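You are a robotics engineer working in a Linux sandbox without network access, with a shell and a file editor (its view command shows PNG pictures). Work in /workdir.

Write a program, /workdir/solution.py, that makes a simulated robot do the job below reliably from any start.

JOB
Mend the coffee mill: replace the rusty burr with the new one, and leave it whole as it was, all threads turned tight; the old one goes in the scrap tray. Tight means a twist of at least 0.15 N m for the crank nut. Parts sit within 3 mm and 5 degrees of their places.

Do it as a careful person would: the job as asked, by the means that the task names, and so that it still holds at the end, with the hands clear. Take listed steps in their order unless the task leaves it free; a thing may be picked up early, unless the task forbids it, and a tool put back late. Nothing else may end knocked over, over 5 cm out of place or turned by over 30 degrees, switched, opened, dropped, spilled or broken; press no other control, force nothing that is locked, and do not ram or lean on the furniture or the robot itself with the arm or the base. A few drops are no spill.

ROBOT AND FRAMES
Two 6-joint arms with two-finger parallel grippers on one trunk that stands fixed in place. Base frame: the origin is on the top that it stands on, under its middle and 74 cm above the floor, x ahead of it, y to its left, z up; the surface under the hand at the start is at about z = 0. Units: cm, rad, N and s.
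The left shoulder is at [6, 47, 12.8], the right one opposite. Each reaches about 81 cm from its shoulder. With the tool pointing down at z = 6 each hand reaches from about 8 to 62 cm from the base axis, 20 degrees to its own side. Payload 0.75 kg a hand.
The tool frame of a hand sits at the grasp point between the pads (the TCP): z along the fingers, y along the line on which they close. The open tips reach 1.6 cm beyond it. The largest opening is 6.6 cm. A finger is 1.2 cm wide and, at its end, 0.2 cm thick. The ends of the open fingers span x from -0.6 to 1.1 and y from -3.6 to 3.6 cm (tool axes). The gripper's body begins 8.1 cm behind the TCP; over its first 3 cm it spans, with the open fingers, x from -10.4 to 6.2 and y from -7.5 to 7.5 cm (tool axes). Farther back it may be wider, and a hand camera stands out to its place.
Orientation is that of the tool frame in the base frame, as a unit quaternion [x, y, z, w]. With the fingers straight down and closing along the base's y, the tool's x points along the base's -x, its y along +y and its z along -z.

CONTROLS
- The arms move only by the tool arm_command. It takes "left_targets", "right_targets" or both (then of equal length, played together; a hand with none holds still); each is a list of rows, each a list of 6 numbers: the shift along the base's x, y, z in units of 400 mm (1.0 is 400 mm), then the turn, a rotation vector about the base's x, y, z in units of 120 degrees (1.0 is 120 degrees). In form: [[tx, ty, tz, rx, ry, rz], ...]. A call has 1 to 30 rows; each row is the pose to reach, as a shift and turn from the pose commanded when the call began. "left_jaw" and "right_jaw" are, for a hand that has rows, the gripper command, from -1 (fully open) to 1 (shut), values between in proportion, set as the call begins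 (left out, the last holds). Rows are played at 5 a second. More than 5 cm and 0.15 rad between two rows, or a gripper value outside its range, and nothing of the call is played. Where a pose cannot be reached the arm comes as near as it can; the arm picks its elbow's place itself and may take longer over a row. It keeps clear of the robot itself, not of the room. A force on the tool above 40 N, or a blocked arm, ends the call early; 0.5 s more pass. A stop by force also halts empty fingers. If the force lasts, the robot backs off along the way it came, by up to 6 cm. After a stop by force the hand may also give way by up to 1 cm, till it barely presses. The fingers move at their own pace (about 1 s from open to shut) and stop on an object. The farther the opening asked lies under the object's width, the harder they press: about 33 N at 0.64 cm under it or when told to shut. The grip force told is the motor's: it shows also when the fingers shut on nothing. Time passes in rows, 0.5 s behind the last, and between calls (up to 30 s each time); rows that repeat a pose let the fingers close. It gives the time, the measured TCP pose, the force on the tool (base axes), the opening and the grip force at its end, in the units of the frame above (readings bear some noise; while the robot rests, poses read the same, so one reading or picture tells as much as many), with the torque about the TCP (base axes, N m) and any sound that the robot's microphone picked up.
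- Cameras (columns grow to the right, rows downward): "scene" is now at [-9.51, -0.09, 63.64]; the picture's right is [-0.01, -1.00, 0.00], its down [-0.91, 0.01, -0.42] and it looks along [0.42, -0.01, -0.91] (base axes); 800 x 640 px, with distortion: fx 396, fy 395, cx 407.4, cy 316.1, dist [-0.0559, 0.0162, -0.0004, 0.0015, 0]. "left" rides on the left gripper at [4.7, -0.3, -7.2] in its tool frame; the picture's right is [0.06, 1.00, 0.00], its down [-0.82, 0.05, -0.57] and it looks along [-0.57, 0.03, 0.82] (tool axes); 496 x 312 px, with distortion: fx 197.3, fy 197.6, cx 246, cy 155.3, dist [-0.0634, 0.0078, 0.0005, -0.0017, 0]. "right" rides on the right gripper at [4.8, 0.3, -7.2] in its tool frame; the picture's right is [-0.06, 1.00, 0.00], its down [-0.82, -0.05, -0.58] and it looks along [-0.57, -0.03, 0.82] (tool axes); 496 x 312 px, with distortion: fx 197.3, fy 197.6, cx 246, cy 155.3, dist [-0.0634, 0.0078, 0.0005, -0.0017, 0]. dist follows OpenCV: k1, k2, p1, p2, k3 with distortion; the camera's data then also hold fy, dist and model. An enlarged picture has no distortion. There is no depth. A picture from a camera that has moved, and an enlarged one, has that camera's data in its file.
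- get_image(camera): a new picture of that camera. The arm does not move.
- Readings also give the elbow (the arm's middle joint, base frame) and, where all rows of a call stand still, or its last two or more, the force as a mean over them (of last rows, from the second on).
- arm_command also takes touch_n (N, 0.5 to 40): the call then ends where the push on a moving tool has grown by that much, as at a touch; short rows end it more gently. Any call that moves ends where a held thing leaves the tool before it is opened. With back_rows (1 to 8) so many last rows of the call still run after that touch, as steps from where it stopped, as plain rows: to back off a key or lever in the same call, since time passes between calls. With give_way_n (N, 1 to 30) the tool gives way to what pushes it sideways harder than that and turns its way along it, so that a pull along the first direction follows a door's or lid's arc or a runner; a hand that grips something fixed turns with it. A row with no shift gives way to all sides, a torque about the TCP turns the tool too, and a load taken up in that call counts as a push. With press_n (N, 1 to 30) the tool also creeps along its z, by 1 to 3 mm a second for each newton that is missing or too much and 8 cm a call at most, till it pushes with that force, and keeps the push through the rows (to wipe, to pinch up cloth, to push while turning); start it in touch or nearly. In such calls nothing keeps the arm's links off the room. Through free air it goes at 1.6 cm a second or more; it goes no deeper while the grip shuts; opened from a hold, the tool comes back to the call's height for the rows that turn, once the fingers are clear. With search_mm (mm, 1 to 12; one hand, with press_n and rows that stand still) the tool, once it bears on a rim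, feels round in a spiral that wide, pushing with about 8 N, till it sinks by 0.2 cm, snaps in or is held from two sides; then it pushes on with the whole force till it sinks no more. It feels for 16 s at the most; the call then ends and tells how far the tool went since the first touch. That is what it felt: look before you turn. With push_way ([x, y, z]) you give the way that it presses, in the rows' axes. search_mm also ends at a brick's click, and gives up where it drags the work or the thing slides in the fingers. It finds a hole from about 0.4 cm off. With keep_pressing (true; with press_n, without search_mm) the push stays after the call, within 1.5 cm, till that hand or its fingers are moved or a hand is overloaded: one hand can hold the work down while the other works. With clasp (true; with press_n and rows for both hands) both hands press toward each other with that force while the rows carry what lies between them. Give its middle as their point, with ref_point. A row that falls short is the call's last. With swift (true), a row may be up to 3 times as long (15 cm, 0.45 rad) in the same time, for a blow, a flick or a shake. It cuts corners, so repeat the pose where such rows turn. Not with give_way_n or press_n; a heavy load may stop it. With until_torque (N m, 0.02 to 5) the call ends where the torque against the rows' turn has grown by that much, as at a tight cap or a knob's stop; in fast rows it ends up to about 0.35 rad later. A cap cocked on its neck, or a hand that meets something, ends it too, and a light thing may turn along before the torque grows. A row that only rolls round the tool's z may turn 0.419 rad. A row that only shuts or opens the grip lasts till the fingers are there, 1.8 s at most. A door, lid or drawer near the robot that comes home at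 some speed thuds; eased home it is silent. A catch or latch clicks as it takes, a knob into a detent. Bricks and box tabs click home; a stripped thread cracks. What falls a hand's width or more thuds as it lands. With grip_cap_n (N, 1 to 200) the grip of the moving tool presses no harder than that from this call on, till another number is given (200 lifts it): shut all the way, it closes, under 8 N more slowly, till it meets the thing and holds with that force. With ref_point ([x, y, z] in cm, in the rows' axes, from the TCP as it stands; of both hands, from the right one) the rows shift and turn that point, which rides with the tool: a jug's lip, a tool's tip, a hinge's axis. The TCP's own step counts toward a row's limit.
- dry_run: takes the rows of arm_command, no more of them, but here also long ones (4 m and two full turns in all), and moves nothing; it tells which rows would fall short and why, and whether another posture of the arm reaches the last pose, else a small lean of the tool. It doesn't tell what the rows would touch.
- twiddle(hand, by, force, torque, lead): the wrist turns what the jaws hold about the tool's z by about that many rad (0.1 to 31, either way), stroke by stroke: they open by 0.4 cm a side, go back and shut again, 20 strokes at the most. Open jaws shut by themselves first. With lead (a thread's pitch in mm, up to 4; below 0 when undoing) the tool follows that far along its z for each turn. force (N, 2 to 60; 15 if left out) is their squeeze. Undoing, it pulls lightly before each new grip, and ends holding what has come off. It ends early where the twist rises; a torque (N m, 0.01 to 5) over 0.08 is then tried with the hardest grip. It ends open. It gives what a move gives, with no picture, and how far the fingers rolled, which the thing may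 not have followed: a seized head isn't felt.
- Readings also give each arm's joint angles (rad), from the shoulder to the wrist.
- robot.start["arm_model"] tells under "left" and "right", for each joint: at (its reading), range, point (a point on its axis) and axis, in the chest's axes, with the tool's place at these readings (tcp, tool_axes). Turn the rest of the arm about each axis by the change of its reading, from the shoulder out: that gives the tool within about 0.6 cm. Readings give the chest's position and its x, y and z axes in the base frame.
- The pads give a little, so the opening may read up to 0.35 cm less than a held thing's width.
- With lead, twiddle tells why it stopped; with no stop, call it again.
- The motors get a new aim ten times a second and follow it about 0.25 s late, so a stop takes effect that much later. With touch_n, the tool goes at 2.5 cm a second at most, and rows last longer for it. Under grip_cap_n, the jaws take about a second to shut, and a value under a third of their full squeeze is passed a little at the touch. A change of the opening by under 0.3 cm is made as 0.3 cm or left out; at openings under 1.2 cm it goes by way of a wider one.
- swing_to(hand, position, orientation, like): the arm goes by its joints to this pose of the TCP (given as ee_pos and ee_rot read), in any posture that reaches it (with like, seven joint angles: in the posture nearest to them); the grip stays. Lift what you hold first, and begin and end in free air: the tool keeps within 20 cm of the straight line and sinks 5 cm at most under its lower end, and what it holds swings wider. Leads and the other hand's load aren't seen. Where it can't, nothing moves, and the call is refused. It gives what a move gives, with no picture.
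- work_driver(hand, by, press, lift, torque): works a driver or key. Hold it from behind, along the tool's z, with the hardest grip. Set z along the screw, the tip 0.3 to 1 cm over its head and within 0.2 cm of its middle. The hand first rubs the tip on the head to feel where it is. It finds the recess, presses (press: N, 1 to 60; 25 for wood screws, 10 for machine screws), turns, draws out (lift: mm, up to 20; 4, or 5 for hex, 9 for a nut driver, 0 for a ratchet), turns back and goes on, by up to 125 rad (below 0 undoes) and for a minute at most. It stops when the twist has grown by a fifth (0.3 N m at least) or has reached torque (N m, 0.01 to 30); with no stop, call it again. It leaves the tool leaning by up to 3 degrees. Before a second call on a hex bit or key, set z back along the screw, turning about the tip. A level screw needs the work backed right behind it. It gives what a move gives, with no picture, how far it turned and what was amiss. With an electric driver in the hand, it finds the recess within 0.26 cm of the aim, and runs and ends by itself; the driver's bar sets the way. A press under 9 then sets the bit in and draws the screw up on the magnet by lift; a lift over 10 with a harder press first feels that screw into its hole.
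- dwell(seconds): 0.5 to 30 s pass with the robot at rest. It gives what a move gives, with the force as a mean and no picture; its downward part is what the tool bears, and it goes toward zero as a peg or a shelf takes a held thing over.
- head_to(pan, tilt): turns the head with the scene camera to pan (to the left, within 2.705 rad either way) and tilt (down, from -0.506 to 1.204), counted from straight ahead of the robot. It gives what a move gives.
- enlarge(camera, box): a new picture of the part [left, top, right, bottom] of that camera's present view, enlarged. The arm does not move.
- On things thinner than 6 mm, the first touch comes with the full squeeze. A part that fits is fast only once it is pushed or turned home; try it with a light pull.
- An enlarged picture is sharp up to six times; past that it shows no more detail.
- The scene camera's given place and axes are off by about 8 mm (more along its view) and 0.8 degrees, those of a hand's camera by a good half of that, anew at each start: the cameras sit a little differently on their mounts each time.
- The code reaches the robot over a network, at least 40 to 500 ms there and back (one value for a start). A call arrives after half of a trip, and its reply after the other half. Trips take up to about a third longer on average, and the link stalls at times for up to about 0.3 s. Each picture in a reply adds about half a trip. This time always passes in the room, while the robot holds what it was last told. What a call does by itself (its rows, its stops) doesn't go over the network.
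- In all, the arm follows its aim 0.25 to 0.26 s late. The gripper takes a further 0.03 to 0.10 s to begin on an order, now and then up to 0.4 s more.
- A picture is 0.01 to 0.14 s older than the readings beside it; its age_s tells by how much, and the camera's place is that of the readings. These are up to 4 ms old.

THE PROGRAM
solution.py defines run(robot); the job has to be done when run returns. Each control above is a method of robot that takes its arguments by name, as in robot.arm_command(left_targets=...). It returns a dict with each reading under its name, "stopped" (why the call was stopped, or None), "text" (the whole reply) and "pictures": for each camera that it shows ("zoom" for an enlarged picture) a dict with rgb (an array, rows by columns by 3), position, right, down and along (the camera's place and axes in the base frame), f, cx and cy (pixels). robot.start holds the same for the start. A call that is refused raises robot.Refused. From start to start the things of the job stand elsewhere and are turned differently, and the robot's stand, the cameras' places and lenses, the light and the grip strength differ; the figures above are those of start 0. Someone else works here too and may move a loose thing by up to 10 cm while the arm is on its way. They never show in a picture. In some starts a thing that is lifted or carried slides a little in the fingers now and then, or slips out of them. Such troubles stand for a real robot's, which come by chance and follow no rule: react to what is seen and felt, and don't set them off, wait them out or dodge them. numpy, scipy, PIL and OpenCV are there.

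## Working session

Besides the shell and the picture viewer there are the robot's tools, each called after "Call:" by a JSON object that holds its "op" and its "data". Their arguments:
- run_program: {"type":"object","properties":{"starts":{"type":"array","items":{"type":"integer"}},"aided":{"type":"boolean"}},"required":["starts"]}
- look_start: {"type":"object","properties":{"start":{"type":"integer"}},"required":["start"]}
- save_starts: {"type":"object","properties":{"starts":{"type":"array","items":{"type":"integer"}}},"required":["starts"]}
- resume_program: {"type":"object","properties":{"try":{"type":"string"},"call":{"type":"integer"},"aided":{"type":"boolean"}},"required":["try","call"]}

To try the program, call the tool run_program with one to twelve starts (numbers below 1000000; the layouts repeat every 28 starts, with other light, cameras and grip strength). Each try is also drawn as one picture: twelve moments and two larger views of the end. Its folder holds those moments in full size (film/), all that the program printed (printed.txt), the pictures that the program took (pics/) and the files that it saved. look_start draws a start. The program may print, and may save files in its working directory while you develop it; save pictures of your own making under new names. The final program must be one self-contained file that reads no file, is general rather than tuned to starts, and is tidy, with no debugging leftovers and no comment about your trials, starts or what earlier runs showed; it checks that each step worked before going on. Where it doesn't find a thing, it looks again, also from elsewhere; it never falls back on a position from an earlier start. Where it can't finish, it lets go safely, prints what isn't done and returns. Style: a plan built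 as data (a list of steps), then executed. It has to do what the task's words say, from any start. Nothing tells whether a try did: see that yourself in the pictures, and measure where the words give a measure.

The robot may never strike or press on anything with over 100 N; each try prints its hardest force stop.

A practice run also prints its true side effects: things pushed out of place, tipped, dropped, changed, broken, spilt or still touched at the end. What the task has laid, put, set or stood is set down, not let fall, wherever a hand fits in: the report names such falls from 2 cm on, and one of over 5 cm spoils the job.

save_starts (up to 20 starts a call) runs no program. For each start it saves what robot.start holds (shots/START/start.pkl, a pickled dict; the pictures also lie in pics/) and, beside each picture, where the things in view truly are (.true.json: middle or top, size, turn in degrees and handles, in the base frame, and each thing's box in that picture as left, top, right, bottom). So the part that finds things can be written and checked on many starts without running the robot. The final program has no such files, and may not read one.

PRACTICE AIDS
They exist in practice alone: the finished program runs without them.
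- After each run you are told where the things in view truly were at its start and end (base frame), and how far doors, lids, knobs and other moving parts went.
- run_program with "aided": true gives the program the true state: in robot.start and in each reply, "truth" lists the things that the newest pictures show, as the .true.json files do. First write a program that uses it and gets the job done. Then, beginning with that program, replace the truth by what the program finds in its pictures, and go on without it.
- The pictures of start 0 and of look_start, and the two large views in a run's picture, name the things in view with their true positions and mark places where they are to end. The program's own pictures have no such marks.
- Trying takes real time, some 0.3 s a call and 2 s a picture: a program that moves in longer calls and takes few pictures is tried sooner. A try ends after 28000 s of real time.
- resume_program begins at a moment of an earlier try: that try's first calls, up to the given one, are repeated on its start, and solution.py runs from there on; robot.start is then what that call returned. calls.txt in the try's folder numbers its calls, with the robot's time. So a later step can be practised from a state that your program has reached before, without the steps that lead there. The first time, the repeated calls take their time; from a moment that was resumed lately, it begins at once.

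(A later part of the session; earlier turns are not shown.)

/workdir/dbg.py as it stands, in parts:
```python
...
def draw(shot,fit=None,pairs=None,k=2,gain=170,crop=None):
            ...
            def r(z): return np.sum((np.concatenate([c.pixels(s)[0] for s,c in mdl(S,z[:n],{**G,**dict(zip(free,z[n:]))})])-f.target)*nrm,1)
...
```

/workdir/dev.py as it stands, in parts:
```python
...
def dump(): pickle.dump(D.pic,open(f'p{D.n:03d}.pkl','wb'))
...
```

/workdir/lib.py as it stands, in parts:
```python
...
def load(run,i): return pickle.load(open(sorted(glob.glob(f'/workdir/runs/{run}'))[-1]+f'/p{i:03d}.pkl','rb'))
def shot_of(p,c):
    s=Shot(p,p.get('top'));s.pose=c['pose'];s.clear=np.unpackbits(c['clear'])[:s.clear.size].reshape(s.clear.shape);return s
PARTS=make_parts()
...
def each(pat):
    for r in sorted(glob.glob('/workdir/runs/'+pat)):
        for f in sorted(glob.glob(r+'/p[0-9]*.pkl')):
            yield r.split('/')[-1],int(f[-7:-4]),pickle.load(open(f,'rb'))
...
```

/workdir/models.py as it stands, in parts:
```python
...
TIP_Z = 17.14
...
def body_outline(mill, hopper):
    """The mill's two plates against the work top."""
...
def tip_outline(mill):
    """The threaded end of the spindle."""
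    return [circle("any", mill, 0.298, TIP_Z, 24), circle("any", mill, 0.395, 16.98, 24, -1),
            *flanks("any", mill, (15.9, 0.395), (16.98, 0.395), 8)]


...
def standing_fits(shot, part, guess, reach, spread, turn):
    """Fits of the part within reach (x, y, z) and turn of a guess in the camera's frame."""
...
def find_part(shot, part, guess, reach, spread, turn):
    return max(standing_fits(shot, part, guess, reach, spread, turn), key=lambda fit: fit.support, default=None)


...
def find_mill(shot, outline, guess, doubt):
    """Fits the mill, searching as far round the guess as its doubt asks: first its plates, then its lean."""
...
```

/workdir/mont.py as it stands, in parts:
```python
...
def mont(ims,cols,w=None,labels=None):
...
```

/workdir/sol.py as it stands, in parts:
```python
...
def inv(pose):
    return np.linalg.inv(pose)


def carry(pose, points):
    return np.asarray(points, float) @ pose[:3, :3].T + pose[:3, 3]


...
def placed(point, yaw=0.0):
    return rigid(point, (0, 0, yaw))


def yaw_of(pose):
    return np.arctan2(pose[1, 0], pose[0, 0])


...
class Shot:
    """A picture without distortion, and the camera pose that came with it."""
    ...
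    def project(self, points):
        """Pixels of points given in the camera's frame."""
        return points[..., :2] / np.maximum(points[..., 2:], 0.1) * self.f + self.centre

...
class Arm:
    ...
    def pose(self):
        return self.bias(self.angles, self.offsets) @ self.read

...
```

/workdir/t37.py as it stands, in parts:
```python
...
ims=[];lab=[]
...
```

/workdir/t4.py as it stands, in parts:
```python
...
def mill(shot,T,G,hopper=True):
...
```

Call:
{"op": "run_program", "data": {"starts": [106,107,108,109,110,111]}}

```text
start 106: the program ran to its end; ended at 835 s after 443 calls; force stops 0; side effects: none; picture: runs/043_start106/film.png
truly, at the start (base frame, cm): coffee mill middle [14.5, 5.0, 8.6], turned 90.0 degrees; new burr middle [18.6, -26.5, 1.9], turned -119.0 degrees; bean hopper middle [14.5, 5.0, 10.1], turned 90.0 degrees; setting ring middle [14.5, 5.0, 14.0], turned 90.0 degrees; mill crank middle [14.5, 7.2, 16.0], turned 90.0 degrees; crank nut middle [14.5, 5.0, 16.7], turned 90.0 degrees; rusty burr middle [14.5, 5.0, 8.8], turned 90.0 degrees; scrap tray top [21.7, 31.8, 0.4], turned 98.0 degrees; scrap tray middle [21.7, 31.8, 1.3], turned 98.0 degrees; spares tray middle [16.3, -24.2, 0.8], turned 94.0 degrees
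truly, at the end (base frame, cm): coffee mill middle [14.5, 5.0, 8.6], turned 90.0 degrees; new burr middle [14.5, 5.0, 8.8], turned -120.0 degrees; bean hopper middle [14.5, 5.0, 10.1], turned 89.0 degrees; setting ring middle [14.5, 4.9, 14.0], turned 89.0 degrees; mill crank middle [14.5, 7.2, 16.0], turned 89.0 degrees; crank nut middle [14.5, 5.0, 16.7], turned -88.0 degrees; rusty burr middle [20.4, 30.7, 1.9], turned 90.0 degrees; scrap tray top [21.7, 31.8, 0.4], turned 98.0 degrees; scrap tray middle [21.7, 31.8, 1.3], turned 98.0 degrees; spares tray middle [16.3, -24.2, 0.8], turned 94.0 degrees
mishap: the fingers missed the ring
done

start 107: the program ran to its end; ended at 886 s after 439 calls; force stops 0; side effects: none; picture: runs/043_start107/film.png
truly, at the start (base frame, cm): coffee mill middle [14.5, -5.0, 8.6], turned 90.0 degrees; new burr middle [26.2, -37.0, 1.9], turned 141.0 degrees; bean hopper middle [14.5, -5.0, 10.1], turned 90.0 degrees; setting ring middle [14.5, -5.0, 14.0], turned 90.0 degrees; mill crank middle [14.5, -2.8, 16.0], turned 90.0 degrees; crank nut middle [14.5, -5.0, 16.7], turned 90.0 degrees; rusty burr middle [14.5, -5.0, 8.8], turned 90.0 degrees; scrap tray top [15.4, 29.7, 0.4], turned 66.0 degrees; scrap tray middle [15.4, 29.7, 1.3], turned 66.0 degrees; spares tray middle [28.0, -39.1, 0.8], turned 120.0 degrees
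truly, at the end (base frame, cm): coffee mill middle [14.5, -5.0, 8.6], turned 90.0 degrees; new burr middle [14.5, -4.9, 8.8], turned 150.0 degrees; bean hopper middle [14.5, -5.0, 10.1], turned 90.0 degrees; setting ring middle [14.4, -5.0, 14.0], turned 89.0 degrees; mill crank middle [14.4, -2.8, 16.0], turned 92.0 degrees; crank nut middle [14.5, -5.0, 16.7], turned 2.0 degrees; rusty burr middle [15.1, 29.2, 1.9], turned 90.0 degrees; scrap tray top [15.4, 29.7, 0.4], turned 66.0 degrees; spares tray middle [27.9, -39.1, 0.8], turned 120.0 degrees; scrap tray middle [15.4, 29.7, 1.3], turned 66.0 degrees
done

start 108: the program ran to its end; ended at 776 s after 476 calls; force stops 0; side effects: none; picture: runs/043_start108/film.png
truly, at the start (base frame, cm): coffee mill middle [14.5, -5.0, 8.6], turned 90.0 degrees; new burr middle [24.9, -35.8, 1.9], turned -132.0 degrees; bean hopper middle [14.5, -5.0, 10.1], turned 90.0 degrees; setting ring middle [14.5, -5.0, 14.0], turned 90.0 degrees; mill crank middle [14.5, -2.8, 16.0], turned 90.0 degrees; crank nut middle [14.5, -5.0, 16.7], turned 90.0 degrees; rusty burr middle [14.5, -5.0, 8.8], turned 90.0 degrees; scrap tray top [16.6, 23.4, 0.4], turned 104.0 degrees; scrap tray middle [16.6, 23.4, 1.3], turned 104.0 degrees; spares tray middle [27.3, -34.6, 0.8], turned 91.0 degrees
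truly, at the end (base frame, cm): coffee mill middle [14.5, -5.0, 8.6], turned 90.0 degrees; new burr middle [14.5, -4.9, 8.8], turned -120.0 degrees; bean hopper middle [14.5, -5.0, 10.1], turned 89.0 degrees; setting ring middle [14.5, -5.0, 14.0], turned 59.0 degrees; mill crank middle [14.4, -2.8, 16.0], turned 91.0 degrees; crank nut middle [14.5, -5.0, 16.7], turned -110.0 degrees; rusty burr middle [16.4, 22.8, 1.9], turned 86.0 degrees; scrap tray top [16.6, 23.4, 0.4], turned 104.0 degrees; spares tray middle [27.3, -34.6, 0.8], turned 91.0 degrees; scrap tray middle [16.6, 23.4, 1.3], turned 104.0 degrees
mishap: stopped in row 8 (right hand): the held thing left the tool; the commanded pose is now the measured one
done

start 109: the program ran to its end; ended at 856 s after 454 calls; force stops 0; side effects: none; picture: runs/043_start109/film.png
truly, at the start (base frame, cm): coffee mill middle [14.5, -5.0, 8.6], turned 90.0 degrees; new burr middle [18.4, -32.6, 1.9], turned -175.0 degrees; bean hopper middle [14.5, -5.0, 10.1], turned 90.0 degrees; setting ring middle [14.5, -5.0, 14.0], turned 90.0 degrees; mill crank middle [14.5, -2.8, 16.0], turned 90.0 degrees; crank nut middle [14.5, -5.0, 16.7], turned 90.0 degrees; rusty burr middle [14.5, -5.0, 8.8], turned 90.0 degrees; scrap tray top [17.9, 27.5, 0.4], turned 69.0 degrees; scrap tray middle [17.9, 27.5, 1.3], turned 69.0 degrees; spares tray middle [22.5, -32.2, 0.8], turned 88.0 degrees
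truly, at the end (base frame, cm): coffee mill middle [14.5, -5.0, 8.6], turned 90.0 degrees; new burr middle [14.5, -4.9, 8.8], turned 180.0 degrees; bean hopper middle [14.5, -4.9, 10.1], turned 91.0 degrees; setting ring middle [14.5, -5.0, 14.0], turned 89.0 degrees; mill crank middle [14.4, -2.8, 16.0], turned 91.0 degrees; crank nut middle [14.5, -5.0, 16.7], turned 45.0 degrees; rusty burr middle [17.9, 28.0, 1.9], turned 129.0 degrees; scrap tray top [17.9, 27.5, 0.4], turned 69.0 degrees; spares tray middle [22.5, -32.2, 0.8], turned 88.0 degrees; scrap tray middle [17.9, 27.5, 1.3], turned 69.0 degrees
mishap: stopped in row 5 (right hand): the held thing left the tool; the commanded pose is now the measured one
done

start 110: the program ran to its end; ended at 880 s after 454 calls; force stops 0; side effects: none; picture: runs/043_start110/film.png
truly, at the start (base frame, cm): coffee mill middle [19.5, 0.0, 8.6], turned 90.0 degrees; new burr middle [24.1, -33.4, 1.9], turned 78.0 degrees; bean hopper middle [19.5, 0.0, 10.1], turned 90.0 degrees; setting ring middle [19.5, 0.0, 14.0], turned 90.0 degrees; mill crank middle [19.5, 2.2, 16.0], turned 90.0 degrees; crank nut middle [19.5, 0.0, 16.7], turned 90.0 degrees; rusty burr middle [19.5, 0.0, 8.8], turned 90.0 degrees; scrap tray top [31.6, 33.6, 0.4], turned 63.0 degrees; scrap tray middle [31.6, 33.6, 1.3], turned 63.0 degrees; spares tray middle [22.4, -30.2, 0.8], turned 82.0 degrees
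truly, at the end (base frame, cm): coffee mill middle [19.4, 0.4, 8.6], turned 91.0 degrees; new burr middle [24.1, -33.4, 1.9], turned 78.0 degrees; bean hopper middle [32.1, -18.3, 2.8], turned 90.0 degrees; spacer sleeve middle [13.8, -17.5, 0.9], turned 90.0 degrees; setting ring middle [34.6, -10.2, 0.5], turned 90.0 degrees; mill crank middle [26.5, -13.0, 1.5], turned 23.0 degrees; crank nut middle [19.3, -15.2, 0.9], turned 20.0 degrees; rusty burr middle [19.4, 0.4, 8.8], turned 86.0 degrees; scrap tray top [31.6, 33.6, 0.4], turned 63.0 degrees; spares tray middle [22.4, -30.2, 0.8], turned 82.0 degrees; scrap tray middle [31.6, 33.6, 1.3], turned 63.0 degrees
mishap: stopped in row 5 (left hand): the held thing left the tool; the commanded pose is now the measured one
mishap: the rusty burr is not to be seen
mishap: the rusty burr is not to be seen
mishap: the rusty burr is not to be seen
mishap: the rusty burr is not to be seen
mishap: the rusty burr is not to be seen
mishap: the rusty burr is not to be seen
not done: scrap (rusty burr); install (new burr); install (hopper); install (sleeve); install (ring); install (crank); install (nut); tighten (nut); finish (rusty burr)

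start 111: the program ran to its end; ended at 771 s after 435 calls; force stops 0; side effects: none; picture: runs/043_start111/film.png
truly, at the start (base frame, cm): coffee mill middle [19.5, 0.0, 8.6], turned 90.0 degrees; new burr middle [35.2, -42.1, 1.5], turned -63.0 degrees; bean hopper middle [19.5, 0.0, 10.1], turned 90.0 degrees; setting ring middle [19.5, 0.0, 14.0], turned 90.0 degrees; mill crank middle [19.5, 2.2, 16.0], turned 90.0 degrees; crank nut middle [19.5, 0.0, 16.7], turned 90.0 degrees; rusty burr middle [19.5, 0.0, 8.8], turned 90.0 degrees; scrap tray top [20.4, 31.5, 0.4], turned 94.0 degrees; scrap tray middle [20.4, 31.5, 1.3], turned 94.0 degrees; spares tray middle [26.7, -30.7, 0.8], turned 94.0 degrees
truly, at the end (base frame, cm): coffee mill middle [19.5, 0.0, 8.6], turned 90.0 degrees; new burr middle [19.5, 0.0, 8.8], turned -90.0 degrees; bean hopper middle [19.5, 0.0, 10.1], turned 90.0 degrees; setting ring middle [19.5, 0.0, 14.0], turned 88.0 degrees; mill crank middle [19.5, 2.2, 16.0], turned 90.0 degrees; crank nut middle [19.5, 0.0, 16.7], turned 49.0 degrees; rusty burr middle [20.0, 30.9, 1.9], turned 90.0 degrees; scrap tray top [20.5, 31.4, 0.4], turned 94.0 degrees; scrap tray middle [20.5, 31.4, 1.3], turned 94.0 degrees; spares tray middle [26.7, -30.7, 0.8], turned 94.0 degrees
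done
```

```bash
cd /workdir && ls runs/043_start110 runs/043_start110/pics | head -30; wc -l runs/043_start110/calls.txt; grep -n "left the tool" runs/043_start110/calls.txt | cut -c1-300; head -3 runs/043_start110/calls.txt | cut -c1-300
```

```text
runs/043_start110:
calls.txt
film
film.png
pics
printed.txt
solution.py

runs/043_start110/pics:
000_left.json
000_left.png
000_right.json
000_right.png
000_scene.json
000_scene.png
006_scene.json
006_scene.png
007_scene.json
007_scene.png
009_zoom.json
009_zoom.png
012_zoom.json
012_zoom.png
016_zoom.json
016_zoom.png
018_zoom.json
018_zoom.png
021_zoom.json
021_zoom.png
023_zoom.json
454 runs/043_start110/calls.txt
1 0.8 s swing_to
2 1.7 s swing_to
3 4.3 s arm_command
```

View /workdir/runs/043_start110/film.png

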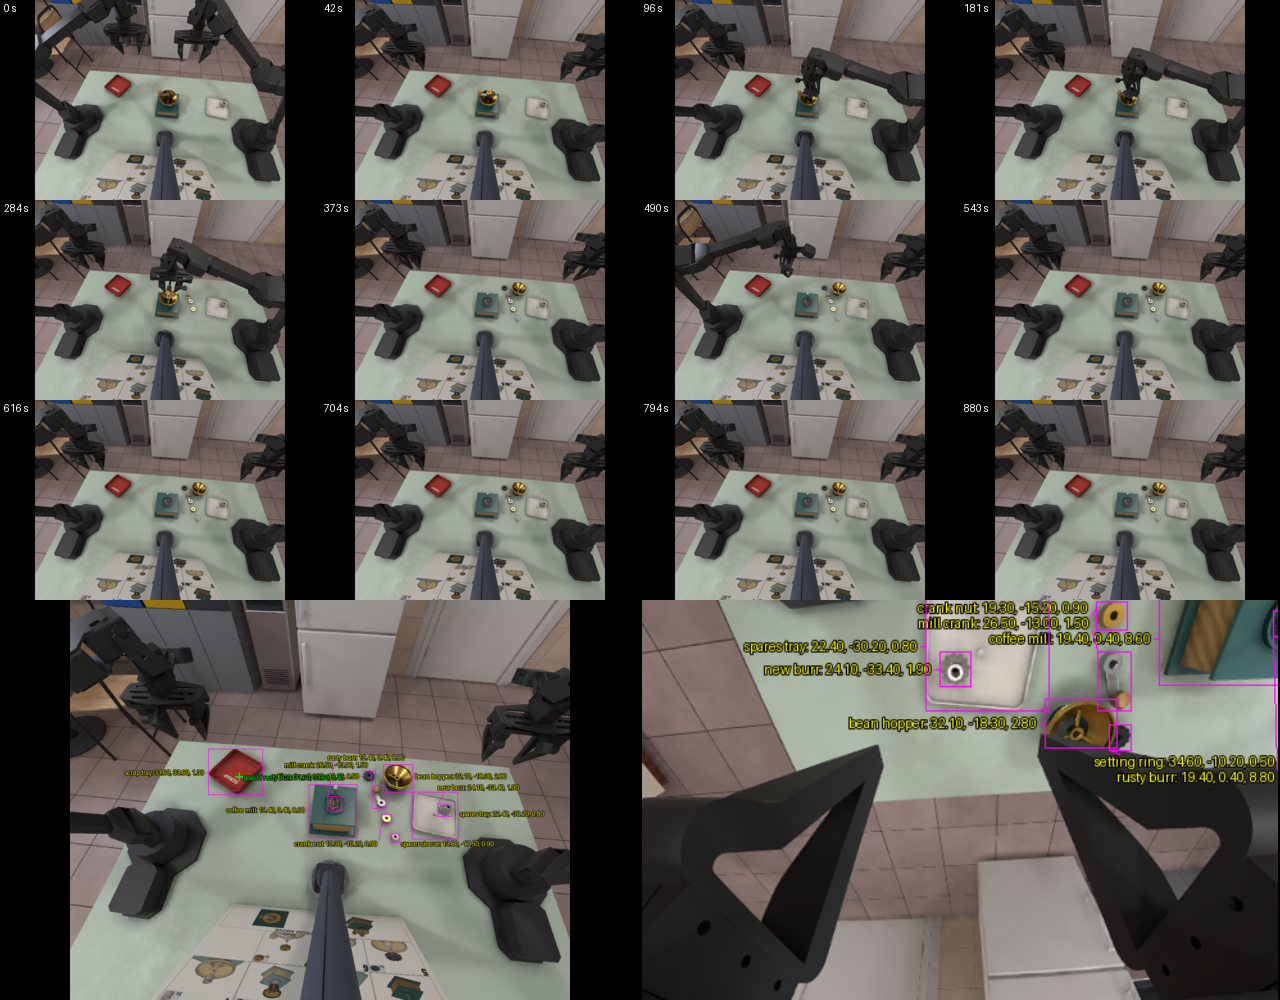

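```bash
cd /workdir && awk '$2>315 && $2<385' runs/043_start110/calls.txt; ls runs/043_start110/pics | grep png | awk -F_ '$1>195 && $1<250' | tr '\n' ' '; ls runs/043_start110/film; cat mont.py; cat lib.py
```

```text
178 317.2 s arm_command
179 317.3 s enlarge
180 317.7 s get_image
181 318.5 s dry_run
182 322.9 s arm_command
183 322.9 s enlarge
184 324.4 s arm_command
185 326.2 s arm_command
186 327.4 s arm_command
187 329.1 s arm_command
188 329.2 s enlarge
189 333.4 s arm_command
190 333.5 s get_image
191 337.3 s arm_command
192 337.4 s enlarge
193 339.3 s arm_command
194 341.3 s arm_command
195 342.9 s arm_command
196 344.3 s arm_command
197 345.9 s arm_command
198 346.7 s swing_to
199 348.1 s arm_command
200 351.1 s arm_command
201 351.8 s swing_to
202 353.0 s arm_command
203 356.8 s arm_command
204 356.8 s get_image
205 357.6 s get_image
206 361.4 s arm_command
207 361.5 s enlarge
208 364.5 s arm_command
209 364.6 s enlarge
210 368.4 s arm_command
211 368.5 s enlarge
212 372.5 s arm_command
213 372.6 s get_image
214 372.7 s enlarge
215 375.7 s enlarge
216 378.2 s enlarge
217 381.6 s enlarge
200_zoom.png 203_zoom.png 208_zoom.png 209_scene.png 212_zoom.png 217_zoom.png 219_scene.png 221_zoom.png 234_scene.png 235_scene.png 237_zoom.png 239_zoom.png 241_zoom.png 243_scene.png 244_zoom.png 245_zoom.png 246_zoom.png 247_zoom.png 248_zoom.png 249_zoom.png 00_0s.png
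01_42s.png
02_96s.png
03_181s.png
04_284s.png
05_373s.png
06_490s.png
07_543s.png
08_616s.png
09_704s.png
10_794s.png
11_880s.png
import sys,cv2,numpy as np
def mont(ims,cols,w=None,labels=None):
    if w: ims=[cv2.resize(i,(w,int(i.shape[0]*w/i.shape[1])),interpolation=cv2.INTER_AREA if w<i.shape[1] else cv2.INTER_CUBIC) for i in ims]
    H=max(i.shape[0] for i in ims);W=max(i.shape[1] for i in ims)
    rows=(len(ims)+cols-1)//cols
    o=np.zeros((rows*H,cols*W,3),np.uint8)
    for k,i in enumerate(ims):
        i=i.copy()
        if labels: cv2.putText(i,str(labels[k]),(4,16),0,0.5,(0,255,255),1)
        o[k//cols*H:k//cols*H+i.shape[0],k%cols*W:k%cols*W+i.shape[1]]=i
    return o
if __name__=='__main__':
    out,cols,w=sys.argv[1],int(sys.argv[2]),int(sys.argv[3])
    fs=sys.argv[4:]
    cv2.imwrite(out,mont([cv2.imread(f) for f in fs],cols,w,[f.split('/')[-1][:-4] if 'shots' not in f else f.split('/')[1] for f in fs]))
import glob,pickle,os,sys
exec(open('/workdir/core.py').read());exec(open('/workdir/models.py').read());exec(open('/workdir/arm.py').read())
from dbg import draw,save,tru,bundle
from mont import mont
np.set_printoptions(precision=2,suppress=True,linewidth=170)
def pics(*runs):
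    out={}
    for r in runs:
        for f in sorted(glob.glob(f'/workdir/runs/{r}*/p[0-9]*.pkl')): out[int(f[-7:-4])]=pickle.load(open(f,'rb'))
    return out
def camera(p): return p['skew']@Shot(p).pose@inv(p['given'])@p['mount']
def crop(p,uv,r=40,k=5): return cv2.resize(cv2.getRectSubPix(p['rgb'][...,::-1].copy(),(2*r,2*r),(float(round(uv[0])+.5),float(round(uv[1])+.5))),None,fx=k,fy=k,interpolation=cv2.INTER_CUBIC)
def fk(M,q):
    T=np.eye(4)
    for i,a in zip(JOINTS,q):
        pt=np.array(M['point'][i]);T=T@rigid(pt,unit(np.array(M['axis'][i]))*(a-M['at'][i]))@rigid(-pt)
    E=np.eye(4);E[:3,:3]=Rotation.from_matrix(np.array(M['tool_axes']).T).as_matrix();E[:3,3]=M['tcp']
    return rigid([0,0,12.79])@T@E
def ik(M,T,side=-1):
    yaw=np.arctan2(-T[1,0],-T[0,0]);yaw=wrap(yaw+side*1.3)-side*1.3
    q=np.array([1.2,.3,1.3,0,1.6,1.2+side*yaw])
    for i in range(20): q=q+np.linalg.solve(jacobian(M,q),gap(T,fk(M,q)))*(.5 if i<5 else 1)
    return q
def load(run,i): return pickle.load(open(sorted(glob.glob(f'/workdir/runs/{run}'))[-1]+f'/p{i:03d}.pkl','rb'))
def shot_of(p,c):
    s=Shot(p,p.get('top'));s.pose=c['pose'];s.clear=np.unpackbits(c['clear'])[:s.clear.size].reshape(s.clear.shape);return s
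PARTS=make_parts()
def part_crop(p,c,pose=None,size=330,over=True,m=1.5):
    s=shot_of(p,c);part=PARTS[c['part']];T=pose if pose is not None else c['fit'] if c['fit'] is not None else c['guess']
    mid=carry(T,(0,2*(part.name=='crank'),part.height/2));r=max(np.abs(part.hull[:,0]).max(),3*part.crank,1.4)*m*s.f/mid[2]
    f=Fit(lambda x:[(s,k) for k in part.outline(T)],[1],reaches=(2,)) if over else None
    return cv2.resize(draw(s,f,pairs=[],k=max(1,int(round(size/2/r))),crop=(*s.project(mid),r)),(size,size),interpolation=cv2.INTER_AREA)
def mill_outline_of(c):
    def o(mill):
        h='hopper' in c['stack'];cs=body_outline(mill,h)
        if h: cs+=[k.weighed(.4) for k in rim(mill@rigid((0,0,PLATE_Z)))]
        if 'nut' not in c['stack']: cs+=tip_outline(mill)
        elif c['rise']==0: cs+=nut_outline(mill@rigid((0,0,15.87)))[:3]
        return cs
    return o
NAMES={'nut':'crank nut','crank':'mill crank','ring':'setting ring','sleeve':'spacer sleeve','hopper':'bean hopper','rusty burr':'rusty burr','new burr':'new burr'}
def each(pat):
    for r in sorted(glob.glob('/workdir/runs/'+pat)):
        for f in sorted(glob.glob(r+'/p[0-9]*.pkl')):
            yield r.split('/')[-1],int(f[-7:-4]),pickle.load(open(f,'rb'))
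def tru(p,name):
    for t in p['truth'] or []:
        if t['name']==NAMES.get(name,name) and 'centre' in t: return t
```

```bash
cd /workdir && P=runs/043_start110/pics; python mont.py v/a.png 3 500 $P/009_zoom.png $P/012_zoom.png $P/221_zoom.png $P/234_scene.png $P/237_zoom.png $P/239_zoom.png; cat $P/221_zoom.json | head -c 900; echo; cat dev.py
```

```text
{"position": [13.6, 0.06, 29.84], "right": [-0.0774, 0.9969, 0.0104], "down": [0.8177, 0.0576, 0.5728], "along": [0.5705, 0.0529, -0.8196], "f": 362.1, "cx": 229.9, "cy": 306.4, "age_s": 0.079}


# ======== development wrapper
import pickle, time, traceback, io, types
np.set_printoptions(precision=2,suppress=True,linewidth=200)
D=types.SimpleNamespace(n=0,calls=0,truth=None,t=0,job=None,pic=None,loose=False)
NAMES={'nut':'crank nut','crank':'mill crank','ring':'setting ring','sleeve':'spacer sleeve','hopper':'bean hopper','rusty burr':'rusty burr','new burr':'new burr'}
def log(*a):
    with open('log.txt','a') as f: print(*[round(float(x),2) if isinstance(x,(float,np.floating)) else x for x in a],file=f)
def tru(name):
    for t in D.truth or []:
        if t['name']==NAMES.get(name,name) and 'centre' in t: return f"TRUE {t['centre']} y{t['yaw']:.0f} t{t['tilt']} z{t['foot_top_z'][0]}"
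    return ''
def dbg(tag,*a):
    if a and isinstance(a[0],Arm):
        s=a[0];r=s.last;k=s.name
        e=f"err={gap(s.pose,a[1])*[1,1,1,57.3,57.3,57.3]}" if len(a)>1 else f"yaw={np.degrees(s.yaw(s.pose)):.0f}"
        log(f" {tag} {k[0]} c{D.calls} t={D.t:.0f} p={s.pose[:3,3]} {e} F={np.array(r[k+'_wrist_force'])} Tz={r[k+'_torque'][2]} o={s.opening} g={r[k+'_gripper_force']} {r['stopped'] or ''} {r.get('sound') or ''}")
    else: log(' '+tag,*a)
class Spy:
    def __init__(s,robot): s.r=robot;s.start=robot.start;s.Refused=robot.Refused
    def __getattr__(s,k):
        def call(**kw):
            r=getattr(s.r,k)(**kw);D.calls+=1;D.t=r.get('time_s',D.t)
            for l in r['text'].split('\n'):
                if 'sound' in l.lower() or 'heard' in l.lower() or 'short' in l.lower(): log('   TEXT',D.calls,l[:200])
            if r.get('pictures'):
                D.n+=1;p=dict(list(r['pictures'].values())[0]);D.truth=r.get('truth');p.update(truth=D.truth,tag=D.step+' '+kw['camera'][0],t=D.t,calls=[]);D.pic=p
                h=D.job and dict(left=D.job.hands[0],right=D.job.hands[1]).get(kw['camera'])
                if h: p['top']=h.lens.top;p['hand']=dict(name=h.name,angles=h.angles,offsets=h.offsets,mount=h.mount,opening=h.opening,hold=h.hold,part=h.part and h.part.name,mill=h.mill,aim=h.aim)
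                dump()
            return r
        return call
def dump(): pickle.dump(D.pic,open(f'p{D.n:03d}.pkl','wb'))
_find_part=find_part
def find_part(shot,part,guess,*a):
    f=_find_part(shot,part,guess,*a);held=[h for h in D.job.hands if h.part is part]
    D.pic['calls'].append(dict(kind='held' if held else 'part',part=part.name,guess=guess,args=a,pose=shot.pose,clear=np.packbits(shot.clear),fit=f and f.pose,mount=held[0].mount if held else None));dump()
    if f is None: log(f'  p{D.n} {part.name} NONE',tru(part.name));return f
    Q=(held[0].mount if held else shot.pose)@f.pose
    log(f"  p{D.n} {'held' if held else 'see'} {part.name} sh={f.share:.2f} su={f.support:.0f} {Q[:3,3]} {np.degrees(np.r_[Q[:2,2],yaw_of(Q)]).round(1)}",tru(part.name))
    return f
_find_loose=find_loose
def find_loose(shot,part,point,reach):
    F=_find_loose(shot,part,point,reach)
    D.pic['calls'].append(dict(kind='loose',part=part.name,point=point,reach=reach,tumbled=part.tumbled,pose=shot.pose,clear=np.packbits(shot.clear),fit=F[0].pose if F else None,fall=F[0].fall if F else None));dump()
    if not F: log(f'  p{D.n} {D.pic["tag"][-1]} loose {part.name} NONE',tru(part.name));return F
    f=F[0];Q=shot.pose@f.pose;G=[g for g in F if g.fall!=f.fall]
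    log(f"  p{D.n} {D.pic['tag'][-1]} loose {part.name} r{reach:.0f} sh={f.share:.2f} sc={f.score:.2f}",f"next={G[0].score:.2f}" if G else '',f.fall[:2] if f.fall else 'up',Q[:3,3],f"y{np.degrees(yaw_of(Q)):.0f}",tru(part.name))
    return F
_find_mill=find_mill
def find_mill(shot,outline,guess,doubt):
    f=_find_mill(shot,outline,guess,doubt);D.mf=f
    if D.job and D.pic: D.pic['calls'].append(dict(kind='mill',guess=guess,doubt=doubt,stack=[p.name for p in D.job.stack],rise=D.job.rise,clear=np.packbits(shot.clear),fit=f.pose,pose=shot.pose));dump()
    return f
_sight=Hand.sight
def sight(s,shot,outline,least,shifted):
    ok=_sight(s,shot,outline,least,shifted);f=D.mf
    log(f"  p{D.n} mill {s.name[0]} {'' if ok else 'FAIL'}{'SHIFTED' if shifted else ''} sh={f.share:.2f} su={f.support:.0f} d={f.nudge*[1,1,1,57.3,57.3,57.3]} at={s.mill[:3,3]} {np.degrees(yaw_of(s.mill)):.1f}",tru('coffee mill'))
    return ok
Hand.sight=sight
class Pk(pickle.Pickler):
    def persistent_id(s,o):
        if isinstance(o,Spy): return 'robot'
        if o is DOWN: return 'DOWN'
        if isinstance(o,(type,types.FunctionType)) and globals().get(getattr(o,'__name__','')) is o and o.__module__==__name__: return o.__name__
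def run(robot):
    spy=Spy(robot);first=0;D.step='init'
    if RESUME:
        u=pickle.Unpickler(open(RESUME,'rb'));u.persistent_load=lambda k:spy if k=='robot' else globals()[k]
        job,first,D.n,D.calls,spy.start=u.load()
        for h in job.hands: h.lens=Shot(spy.start['pictures'][h.name])
    else: job=Job(spy)
    D.job=job
    try:
        for i,(step,name) in list(enumerate(PLAN))[first:LAST]:
            D.step=f'{step} {name}';log(f'STEP {i} {D.step} call={D.calls} t={D.t:.0f} pics={D.n}')
            Pk(open(f's{i}.pkl','wb')).dump((job,i,D.n,D.calls,spy.start))
            if not job.do(step,name): log('GAVE UP');job.give_up();break
        log(f'END call={D.calls} t={D.t:.0f} pics={D.n}',*[np.degrees(h.offsets) for h in job.hands])
        Pk(open(f's{i+1}.pkl','wb')).dump((job,i+1,D.n,D.calls,spy.start))
    except Exception: log(traceback.format_exc())
```

View /workdir/v/a.png

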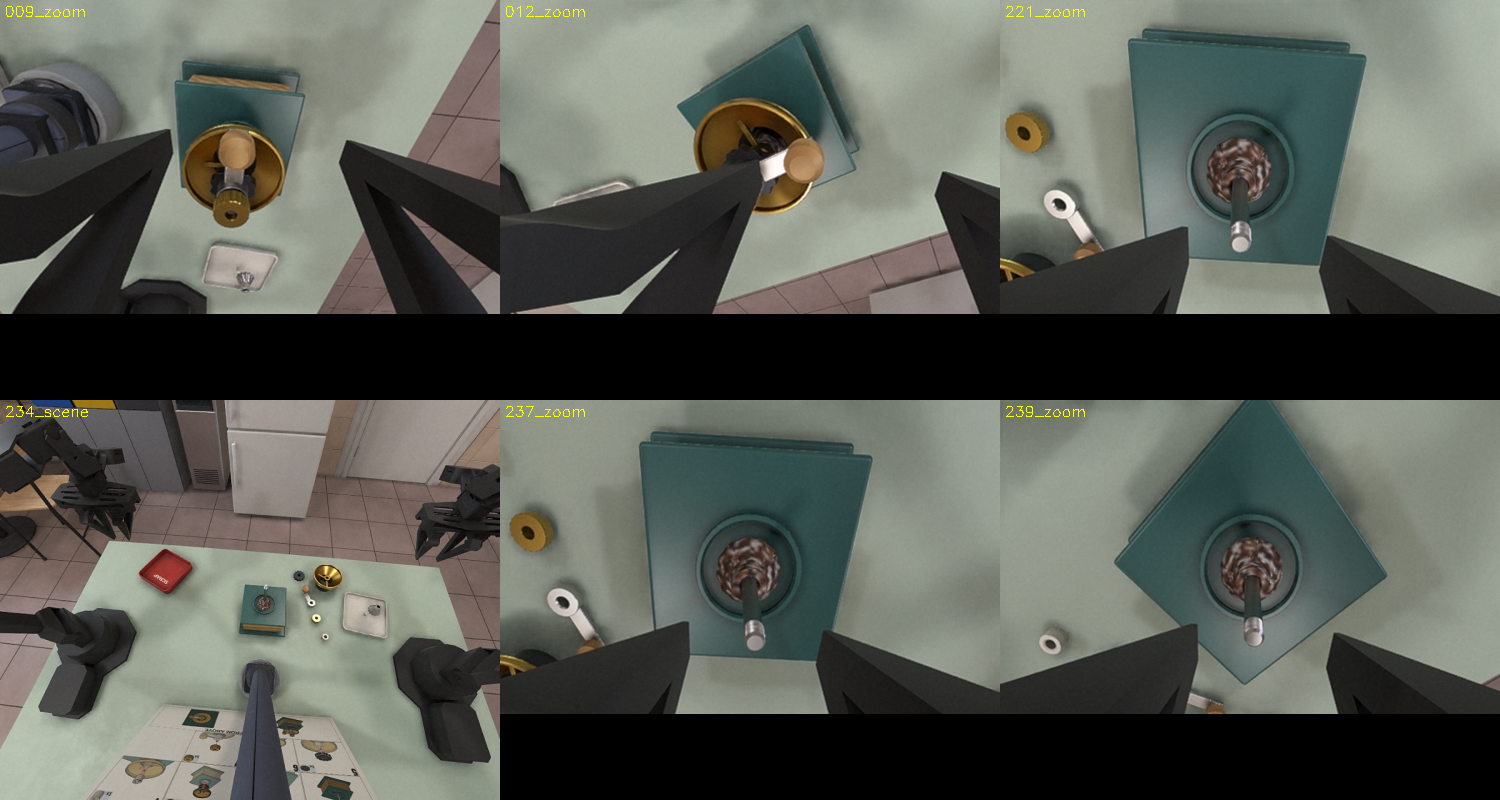

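```bash
cd /workdir && grep -h "see rusty" runs/0[23]*/log.txt | awk '{print $4}' | sort | uniq -c | tr '\n' ' '; echo; for n in nut crank ring sleeve hopper "new burr"; do echo -n "$n: "; grep -h "see $n" runs/0[23]*/log.txt | grep -o "sh=[0-9.]*" | cut -c4-6 | sort | uniq -c | tr -s ' ' | tr '\n' ';'; echo; done
cat > t49.py <<'E'
from lib import *
import json
def png(run,i,kind='zoom'):
    b=f'/workdir/runs/{run}/pics/{i:03d}_{kind}'
    p=json.load(open(b+'.json'));p['rgb']=cv2.imread(b+'.png')[...,::-1].copy();return p
if __name__=='__main__':
  run='043_start110';top=Shot(png(run,0,'left')).top
  part=PARTS['rusty burr'];ims=[]
  for i in (221,237,239,241):
    s=Shot(png(run,i),top)
    o=lambda m: body_outline(m,False)+tip_outline(m)
    f=find_mill(s,o,inv(s.pose)@placed((19.5,0,0)),np.diag(np.square([2,2,1,.05,.05,.1])))
    print(i,'mill',f.share,f.support)
    for low,high in ((7.02,7.52),(7.02,TIP_Z)):
        g=f.pose@placed((0,0,(low+high)/2))
        F=standing_fits(s,part,g,(0.1,0.1,(high-low)/2),[.05,.05,.3,.01,.01,.1],np.pi)
        print('  ',[(round(x.share,2),round(x.support),(inv(f.pose)@x.pose)[:3,3].round(2).tolist()) for x in F])
        b=max(F,key=lambda x:x.support)
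        ims.append(cv2.resize(draw(s,b,k=4,crop=(*s.project(carry(f.pose,(0,0,9))),55)),(380,380)))
  cv2.imwrite('v/a.png',mont(ims,4))
E
python t49.py
```

```text
     89 burr 
nut:  1 0.2; 2 0.3; 64 0.6; 699 0.7; 434 0.8; 1 0.9;
crank:  5 0.2; 14 0.3; 16 0.4; 10 0.5; 115 0.6; 30 0.7;
ring:  1 0.2; 3 0.3; 13 0.6; 86 0.7; 62 0.8; 4 0.9;
sleeve:  32 0.7; 80 0.8; 14 0.9;
hopper:  1 0.1; 5 0.2; 2 0.3; 1 0.5; 74 0.6; 64 0.7; 6 0.8;
new burr:  1 0.0; 5 0.5; 50 0.6; 57 0.7; 36 0.8;
221 mill 0.8385268989390717 180.28328327190042
   [(np.float64(0.59), 69, [0.05, -0.06, 7.15]), (np.float64(0.59), 69, [0.01, -0.07, 7.29])]
   [(np.float64(0.43), 50, [-0.27, -0.07, 9.02]), (np.float64(0.42), 49, [-0.31, -0.08, 9.17]), (np.float64(0.42), 50, [-0.24, -0.06, 8.82]), (np.float64(0.45), 52, [-0.37, -0.03, 9.15]), (np.float64(0.35), 41, [-0.42, -0.09, 9.64]), (np.float64(0.34), 39, [-0.37, -0.05, 10.23])]
237 mill 0.8324236131843306 179.8035004478154
   [(np.float64(0.57), 67, [0.07, 0.0, 7.14]), (np.float64(0.56), 67, [0.02, -0.01, 7.34])]
   [(np.float64(0.36), 42, [-0.23, -0.07, 8.85]), (np.float64(0.37), 44, [-0.28, -0.08, 9.11]), (np.float64(0.37), 43, [-0.32, -0.09, 9.29]), (np.float64(0.31), 37, [-0.37, -0.04, 9.55]), (np.float64(0.4), 46, [-0.27, -0.03, 8.93]), (np.float64(0.41), 48, [-0.38, -0.08, 9.94])]
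239 mill 0.7984128967281875 113.37463133540263
   [(np.float64(0.57), 67, [0.0, -0.01, 7.35]), (np.float64(0.58), 67, [0.02, -0.02, 7.23])]
   [(np.float64(0.46), 54, [-0.19, 0.22, 8.88]), (np.float64(0.48), 57, [-0.16, 0.19, 8.68]), (np.float64(0.48), 56, [-0.13, 0.15, 8.52]), (np.float64(0.45), 53, [-0.22, 0.24, 9.05]), (np.float64(0.32), 37, [-0.15, 0.18, 10.01]), (np.float64(0.38), 44, [-0.27, 0.31, 9.51])]
241 mill 0.8208428795406685 117.3805317743156
   [(np.float64(0.54), 64, [0.09, 0.1, 7.13]), (np.float64(0.55), 65, [0.03, 0.06, 7.34])]
   [(np.float64(0.36), 42, [-0.13, -0.13, 8.91]), (np.float64(0.38), 45, [-0.32, -0.14, 9.36]), (np.float64(0.38), 45, [-0.26, -0.11, 9.14]), (np.float64(0.36), 42, [-0.22, -0.23, 9.59]), (np.float64(0.35), 41, [-0.29, -0.18, 9.78]), (np.float64(0.35), 41, [-0.27, -0.14, 10.12])]
```

View /workdir/v/a.png

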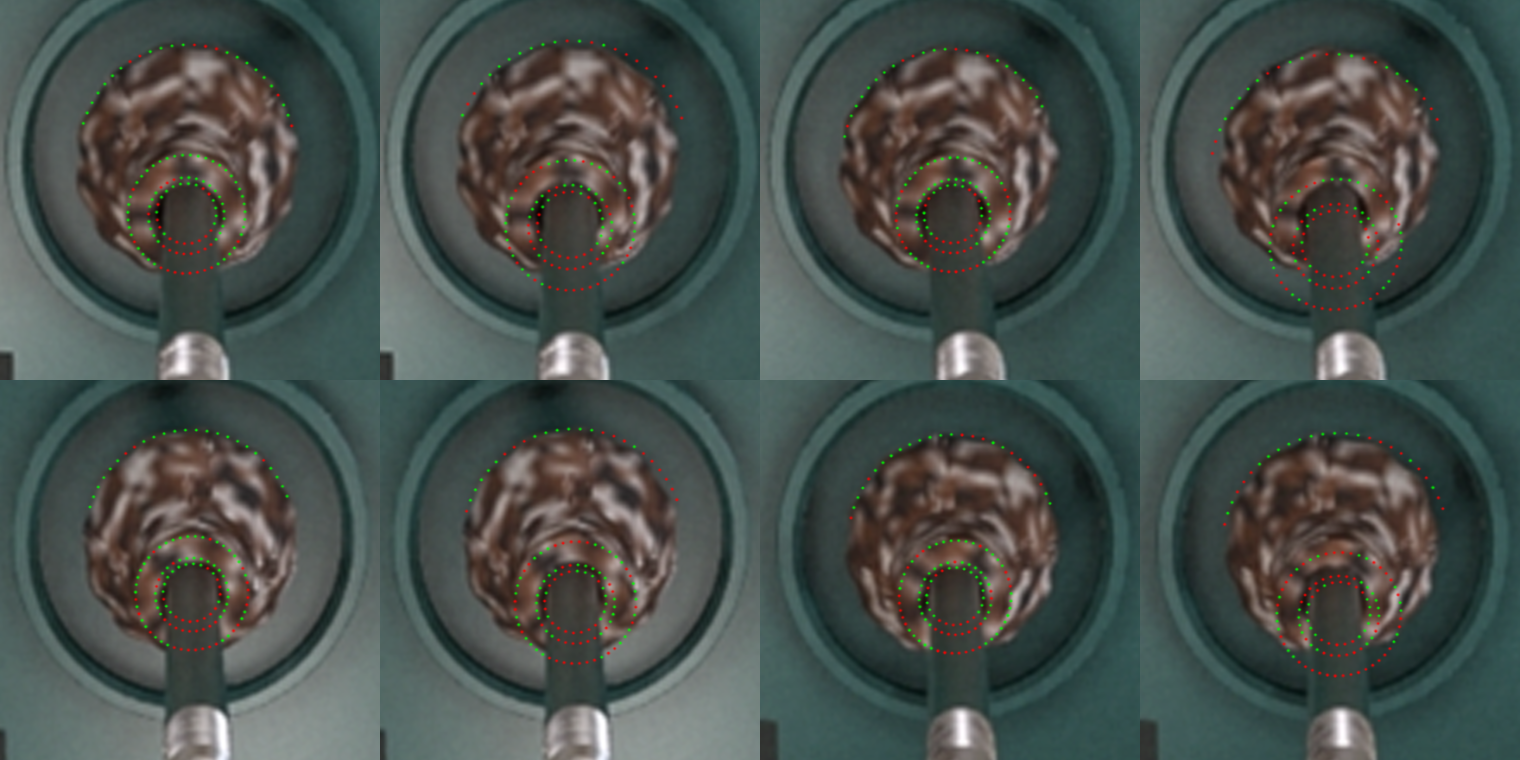

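```bash
cd /workdir && grep -h "see rusty" runs/0[123]*/log.txt | grep -o "sh=[0-9.]*" | cut -c4-7 | sort | uniq -c | tr -s ' ' | tr '\n' ';'; echo; nproc
cat > t50.py <<'E'
from lib import *
from t49 import png
run='043_start110';top=Shot(png(run,0,'left')).top
for i in (221,237):
    s=Shot(png(run,i),top)
    f=find_mill(s,lambda m: body_outline(m,False)+tip_outline(m),inv(s.pose)@placed((19.5,0,0)),np.diag(np.square([2,2,1,.05,.05,.1])))
    M=s.pose@f.pose;print(i,s.pose[:3,3],carry(M,(0,0,10)),np.degrees(yaw_of(M)))
E
python t50.py
cat > t51.py <<'E'
from lib import *
import time
from multiprocessing import Pool
ORDER=['rusty burr','hopper','sleeve','ring','crank','nut']
def ladder(s,part,mill,yaw):
    lean=.05 if part.crank else .01
    F=[find_part(s,part,mill@placed((0,0,z),yaw),(.1,.1,.25),[.05,.05,.3,lean,lean,.1],np.pi) for z in np.arange(part.seat,TIP_Z,.5)]
    f=max(filter(None,F),key=lambda f:f.share)
    return f.share,(inv(mill)@f.pose)[2,3]-part.seat,F[0].share
def work(r):
    out=[];done=set()
    for run,i,p in each(r):
        for c in p['calls']:
            if c['kind']!='part' or c['fit'] is None or 'hand' not in p: continue
            m=[k for k in p['calls'] if k['kind']=='mill']
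            if not m: continue
            key=(c['part'],p['tag'].split()[0])
            if key in done or (c['part']=='nut' and m[-1]['rise']!=0) or max(c['args'][0])>1: continue
            done.add(key)
            s=shot_of(p,c);mill=m[-1]['fit'];part=PARTS[c['part']]
            t=time.time();a=ladder(s,part,mill,yaw_of(inv(mill)@c['guess']));t=time.time()-t
            out.append(('present',part.name,run,i,*a,t))
            nm='rusty burr' if part.name=='new burr' else part.name
            if nm!='nut':
                nx=PARTS[ORDER[ORDER.index(nm)+1]]
                out.append(('absent',nx.name,run,i,*ladder(s,nx,mill,0),0))
        if 'install new burr' in p['tag'] and 'bare' not in done:
            m=[k for k in p['calls'] if k['kind']=='mill']
            if m and not m[-1]['stack']:
                done.add('bare');s=shot_of(p,m[-1])
                for nm in ('rusty burr','new burr'): out.append(('absent',nm,run,i,*ladder(s,PARTS[nm],m[-1]['fit'],0),0))
    return out
runs=[r.split('/')[-1] for r in sorted(glob.glob('runs/03[0-2]_*')+glob.glob('runs/02[6-9]_*')) if os.path.exists(r+'/p010.pkl')]
print(len(runs));runs=runs[::max(1,len(runs)//16)]
with Pool(min(os.cpu_count(),8)) as P: R=sum(P.map(work,runs),[])
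pickle.dump(R,open('t51.pkl','wb'))
for k in ('present','absent'):
    for n in ORDER+['new burr']:
        a=np.array([r[4:] for r in R if r[:2]==(k,n)])
        if len(a): print(k,n,len(a),'share',a[:,0].min().round(2),np.median(a[:,0]).round(2),a[:,0].max().round(2),'dz',a[:,1].min().round(2),a[:,1].max().round(2),'seat share',a[:,2].min().round(2),a[:,2].max().round(2),'t',a[:,3].max().round(1))
E
OMP_NUM_THREADS=1 timeout 550 python t51.py
```

```text
 1 0.30; 1 0.36; 2 0.49; 2 0.50; 1 0.51; 2 0.52; 3 0.53; 7 0.54; 3 0.55; 4 0.56; 8 0.57; 9 0.58; 8 0.59; 6 0.60; 9 0.61; 3 0.62; 5 0.63; 4 0.64; 1 0.65; 2 0.66; 1 0.67; 3 0.68; 2 0.69; 1 0.70; 1 0.76;
2
221 [13.6   0.06 29.84] [19.18  1.11 10.46] 1.2031960520263707
237 [13.5  -0.17 29.68] [19.11  1.55 10.47] 1.8943236300939255
33
present rusty burr 14 share 0.53 0.61 0.62 dz -0.14 0.33 seat share 0.53 0.62 t 1.1
present hopper 26 share 0.61 0.69 0.74 dz -0.1 0.1 seat share 0.61 0.73 t 12.2
present sleeve 26 share 0.76 0.82 0.85 dz -0.03 0.26 seat share 0.76 0.85 t 0.8
present ring 25 share 0.67 0.73 0.75 dz -0.17 -0.03 seat share 0.67 0.75 t 0.9
present crank 31 share 0.4 0.67 0.75 dz -0.14 2.23 seat share 0.36 0.75 t 7.8
present nut 17 share 0.68 0.79 0.87 dz -0.1 0.17 seat share 0.68 0.87 t 0.3
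present new burr 11 share 0.55 0.66 0.73 dz -0.22 -0.01 seat share 0.55 0.73 t 2.8
absent rusty burr 12 share 0.27 0.29 0.39 dz 4.54 8.67 seat share 0.14 0.26 t 0.0
absent hopper 25 share 0.21 0.28 0.32 dz -0.38 1.99 seat share 0.19 0.32 t 0.0
absent sleeve 26 share 0.37 0.46 0.52 dz -0.59 0.56 seat share 0.37 0.51 t 0.0
absent ring 26 share 0.3 0.36 0.43 dz -0.44 0.36 seat share 0.3 0.43 t 0.0
absent crank 25 share 0.19 0.27 0.33 dz -0.23 2.75 seat share 0.18 0.3 t 0.0
absent nut 31 share 0.25 0.38 0.85 dz -0.34 0.8 seat share 0.25 0.84 t 0.0
absent new burr 12 share 0.18 0.21 0.36 dz 4.83 9.22 seat share 0.09 0.27 t 0.0
```

```bash
cd /workdir && python - <<'E'
import pickle
R=pickle.load(open('t51.pkl','rb'))
for r in R:
    if r[:2]==('present','crank') and r[4]<.6 or r[:2]==('absent','nut') and r[4]>.45: print(r[:4],[round(float(x),2) for x in r[4:]])
E
for d in runs/02[5-9]_* runs/03[0-2]_*; do [ -f $d/log.txt ] && echo -n "$(basename $d): " && grep "mill [lr]" $d/log.txt | grep -o "TRUE \[[^]]*\]" | uniq | tr -d 'TRUE ' | sed 's/,8.6//' | tr '\n' ' ' && echo; done | awk 'NF>2' | cut -c1-170
```

```text
('present', 'crank', '029_start18', 7) [0.4, 1.43, 0.37, 5.19]
('absent', 'nut', '029_start18', 7) [0.68, 0.14, 0.68, 0.0]
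('present', 'crank', '029_start9', 7) [0.43, 2.11, 0.4, 5.63]
('absent', 'nut', '029_start9', 7) [0.83, 0.13, 0.83, 0.0]
('present', 'crank', '030_start29', 7) [0.5, 1.98, 0.36, 7.79]
('absent', 'nut', '030_start29', 7) [0.83, 0.09, 0.83, 0.0]
('present', 'crank', '030_start31', 7) [0.44, 2.15, 0.44, 5.18]
('absent', 'nut', '030_start31', 7) [0.84, -0.03, 0.84, 0.0]
('present', 'crank', '030_start35', 7) [0.43, 2.23, 0.42, 6.17]
('absent', 'nut', '030_start35', 7) [0.78, 0.06, 0.78, 0.0]
('present', 'crank', '030_start40', 7) [0.45, 2.14, 0.43, 6.14]
('absent', 'nut', '030_start40', 7) [0.85, 0.09, 0.84, 0.0]
('absent', 'nut', '030_start40', 33) [0.45, -0.28, 0.45, 0.0]
('absent', 'nut', '032_start50', 27) [0.46, 0.14, 0.46, 0.0]
025_start5: [19.5,0.0] [19.2,-0.4] 
026_start0: [14.5,-5.0] [14.5,-5.2] [14.5,-5.1] [14.5,-5.2] [14.5,-5.1] 
029_start11: [19.5,0.0] [19.5,-0.1] 
031_start29: [14.5,-5.0] [14.4,-5.7] 
032_start42: [14.5,0.0] [13.5,1.2] 
```

```bash
cd /workdir && grep -n swing_to runs/043_start106/calls.txt runs/043_start108/calls.txt runs/043_start109/calls.txt | cut -d: -f1,3 | sed 's/runs.//;s/.calls.txt//' | tr '\n' ';'; echo; ls runs/043_start106/pics | grep png | tr '\n' ' ' | sed 's/.png//g' | cut -c1-2200
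```

```text
043_start106:1 0.9 s swing_to;043_start106:2 2.0 s swing_to;043_start106:289 543.5 s swing_to;043_start106:291 546.1 s swing_to;043_start108:1 0.8 s swing_to;043_start108:2 1.6 s swing_to;043_start108:151 267.9 s swing_to;043_start108:153 269.6 s swing_to;043_start109:1 0.9 s swing_to;043_start109:2 1.9 s swing_to;043_start109:343 634.3 s swing_to;043_start109:345 637.2 s swing_to;
000_left 000_right 000_scene 006_scene 007_scene 009_zoom 012_zoom 016_zoom 019_zoom 021_zoom 024_zoom 026_scene 027_zoom 028_zoom 029_zoom 030_zoom 032_zoom 036_zoom 040_zoom 048_zoom 055_zoom 061_zoom 068_zoom 075_zoom 082_zoom 088_zoom 094_zoom 103_zoom 109_zoom 114_zoom 115_zoom 116_scene 119_zoom 125_zoom 127_zoom 134_zoom 135_scene 138_zoom 144_zoom 146_zoom 152_zoom 153_scene 156_zoom 161_zoom 164_zoom 169_zoom 170_scene 173_zoom 178_zoom 181_zoom 186_zoom 187_scene 190_zoom 195_zoom 198_scene 200_zoom 206_zoom 210_zoom 215_zoom 217_scene 220_zoom 228_zoom 229_scene 232_zoom 237_zoom 242_zoom 249_zoom 251_zoom 252_zoom 255_zoom 258_zoom 262_zoom 265_zoom 274_zoom 276_zoom 277_zoom 281_zoom 283_zoom 288_zoom 291_zoom 298_zoom 300_zoom 301_zoom 310_zoom 312_zoom 316_zoom 320_zoom 331_scene 334_zoom 336_zoom 339_zoom 346_zoom 348_zoom 349_zoom 353_zoom 355_zoom 359_zoom 362_zoom 370_zoom 373_zoom 374_zoom 380_zoom 382_zoom 386_zoom 389_zoom 398_zoom 400_zoom 401_zoom 406_zoom 408_zoom 411_zoom 413_zoom 420_zoom 426_zoom 432_zoom 437_zoom 443_zoom 449_zoom 454_zoom 459_zoom 467_zoom 483_zoom 485_zoom 487_scene 
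```

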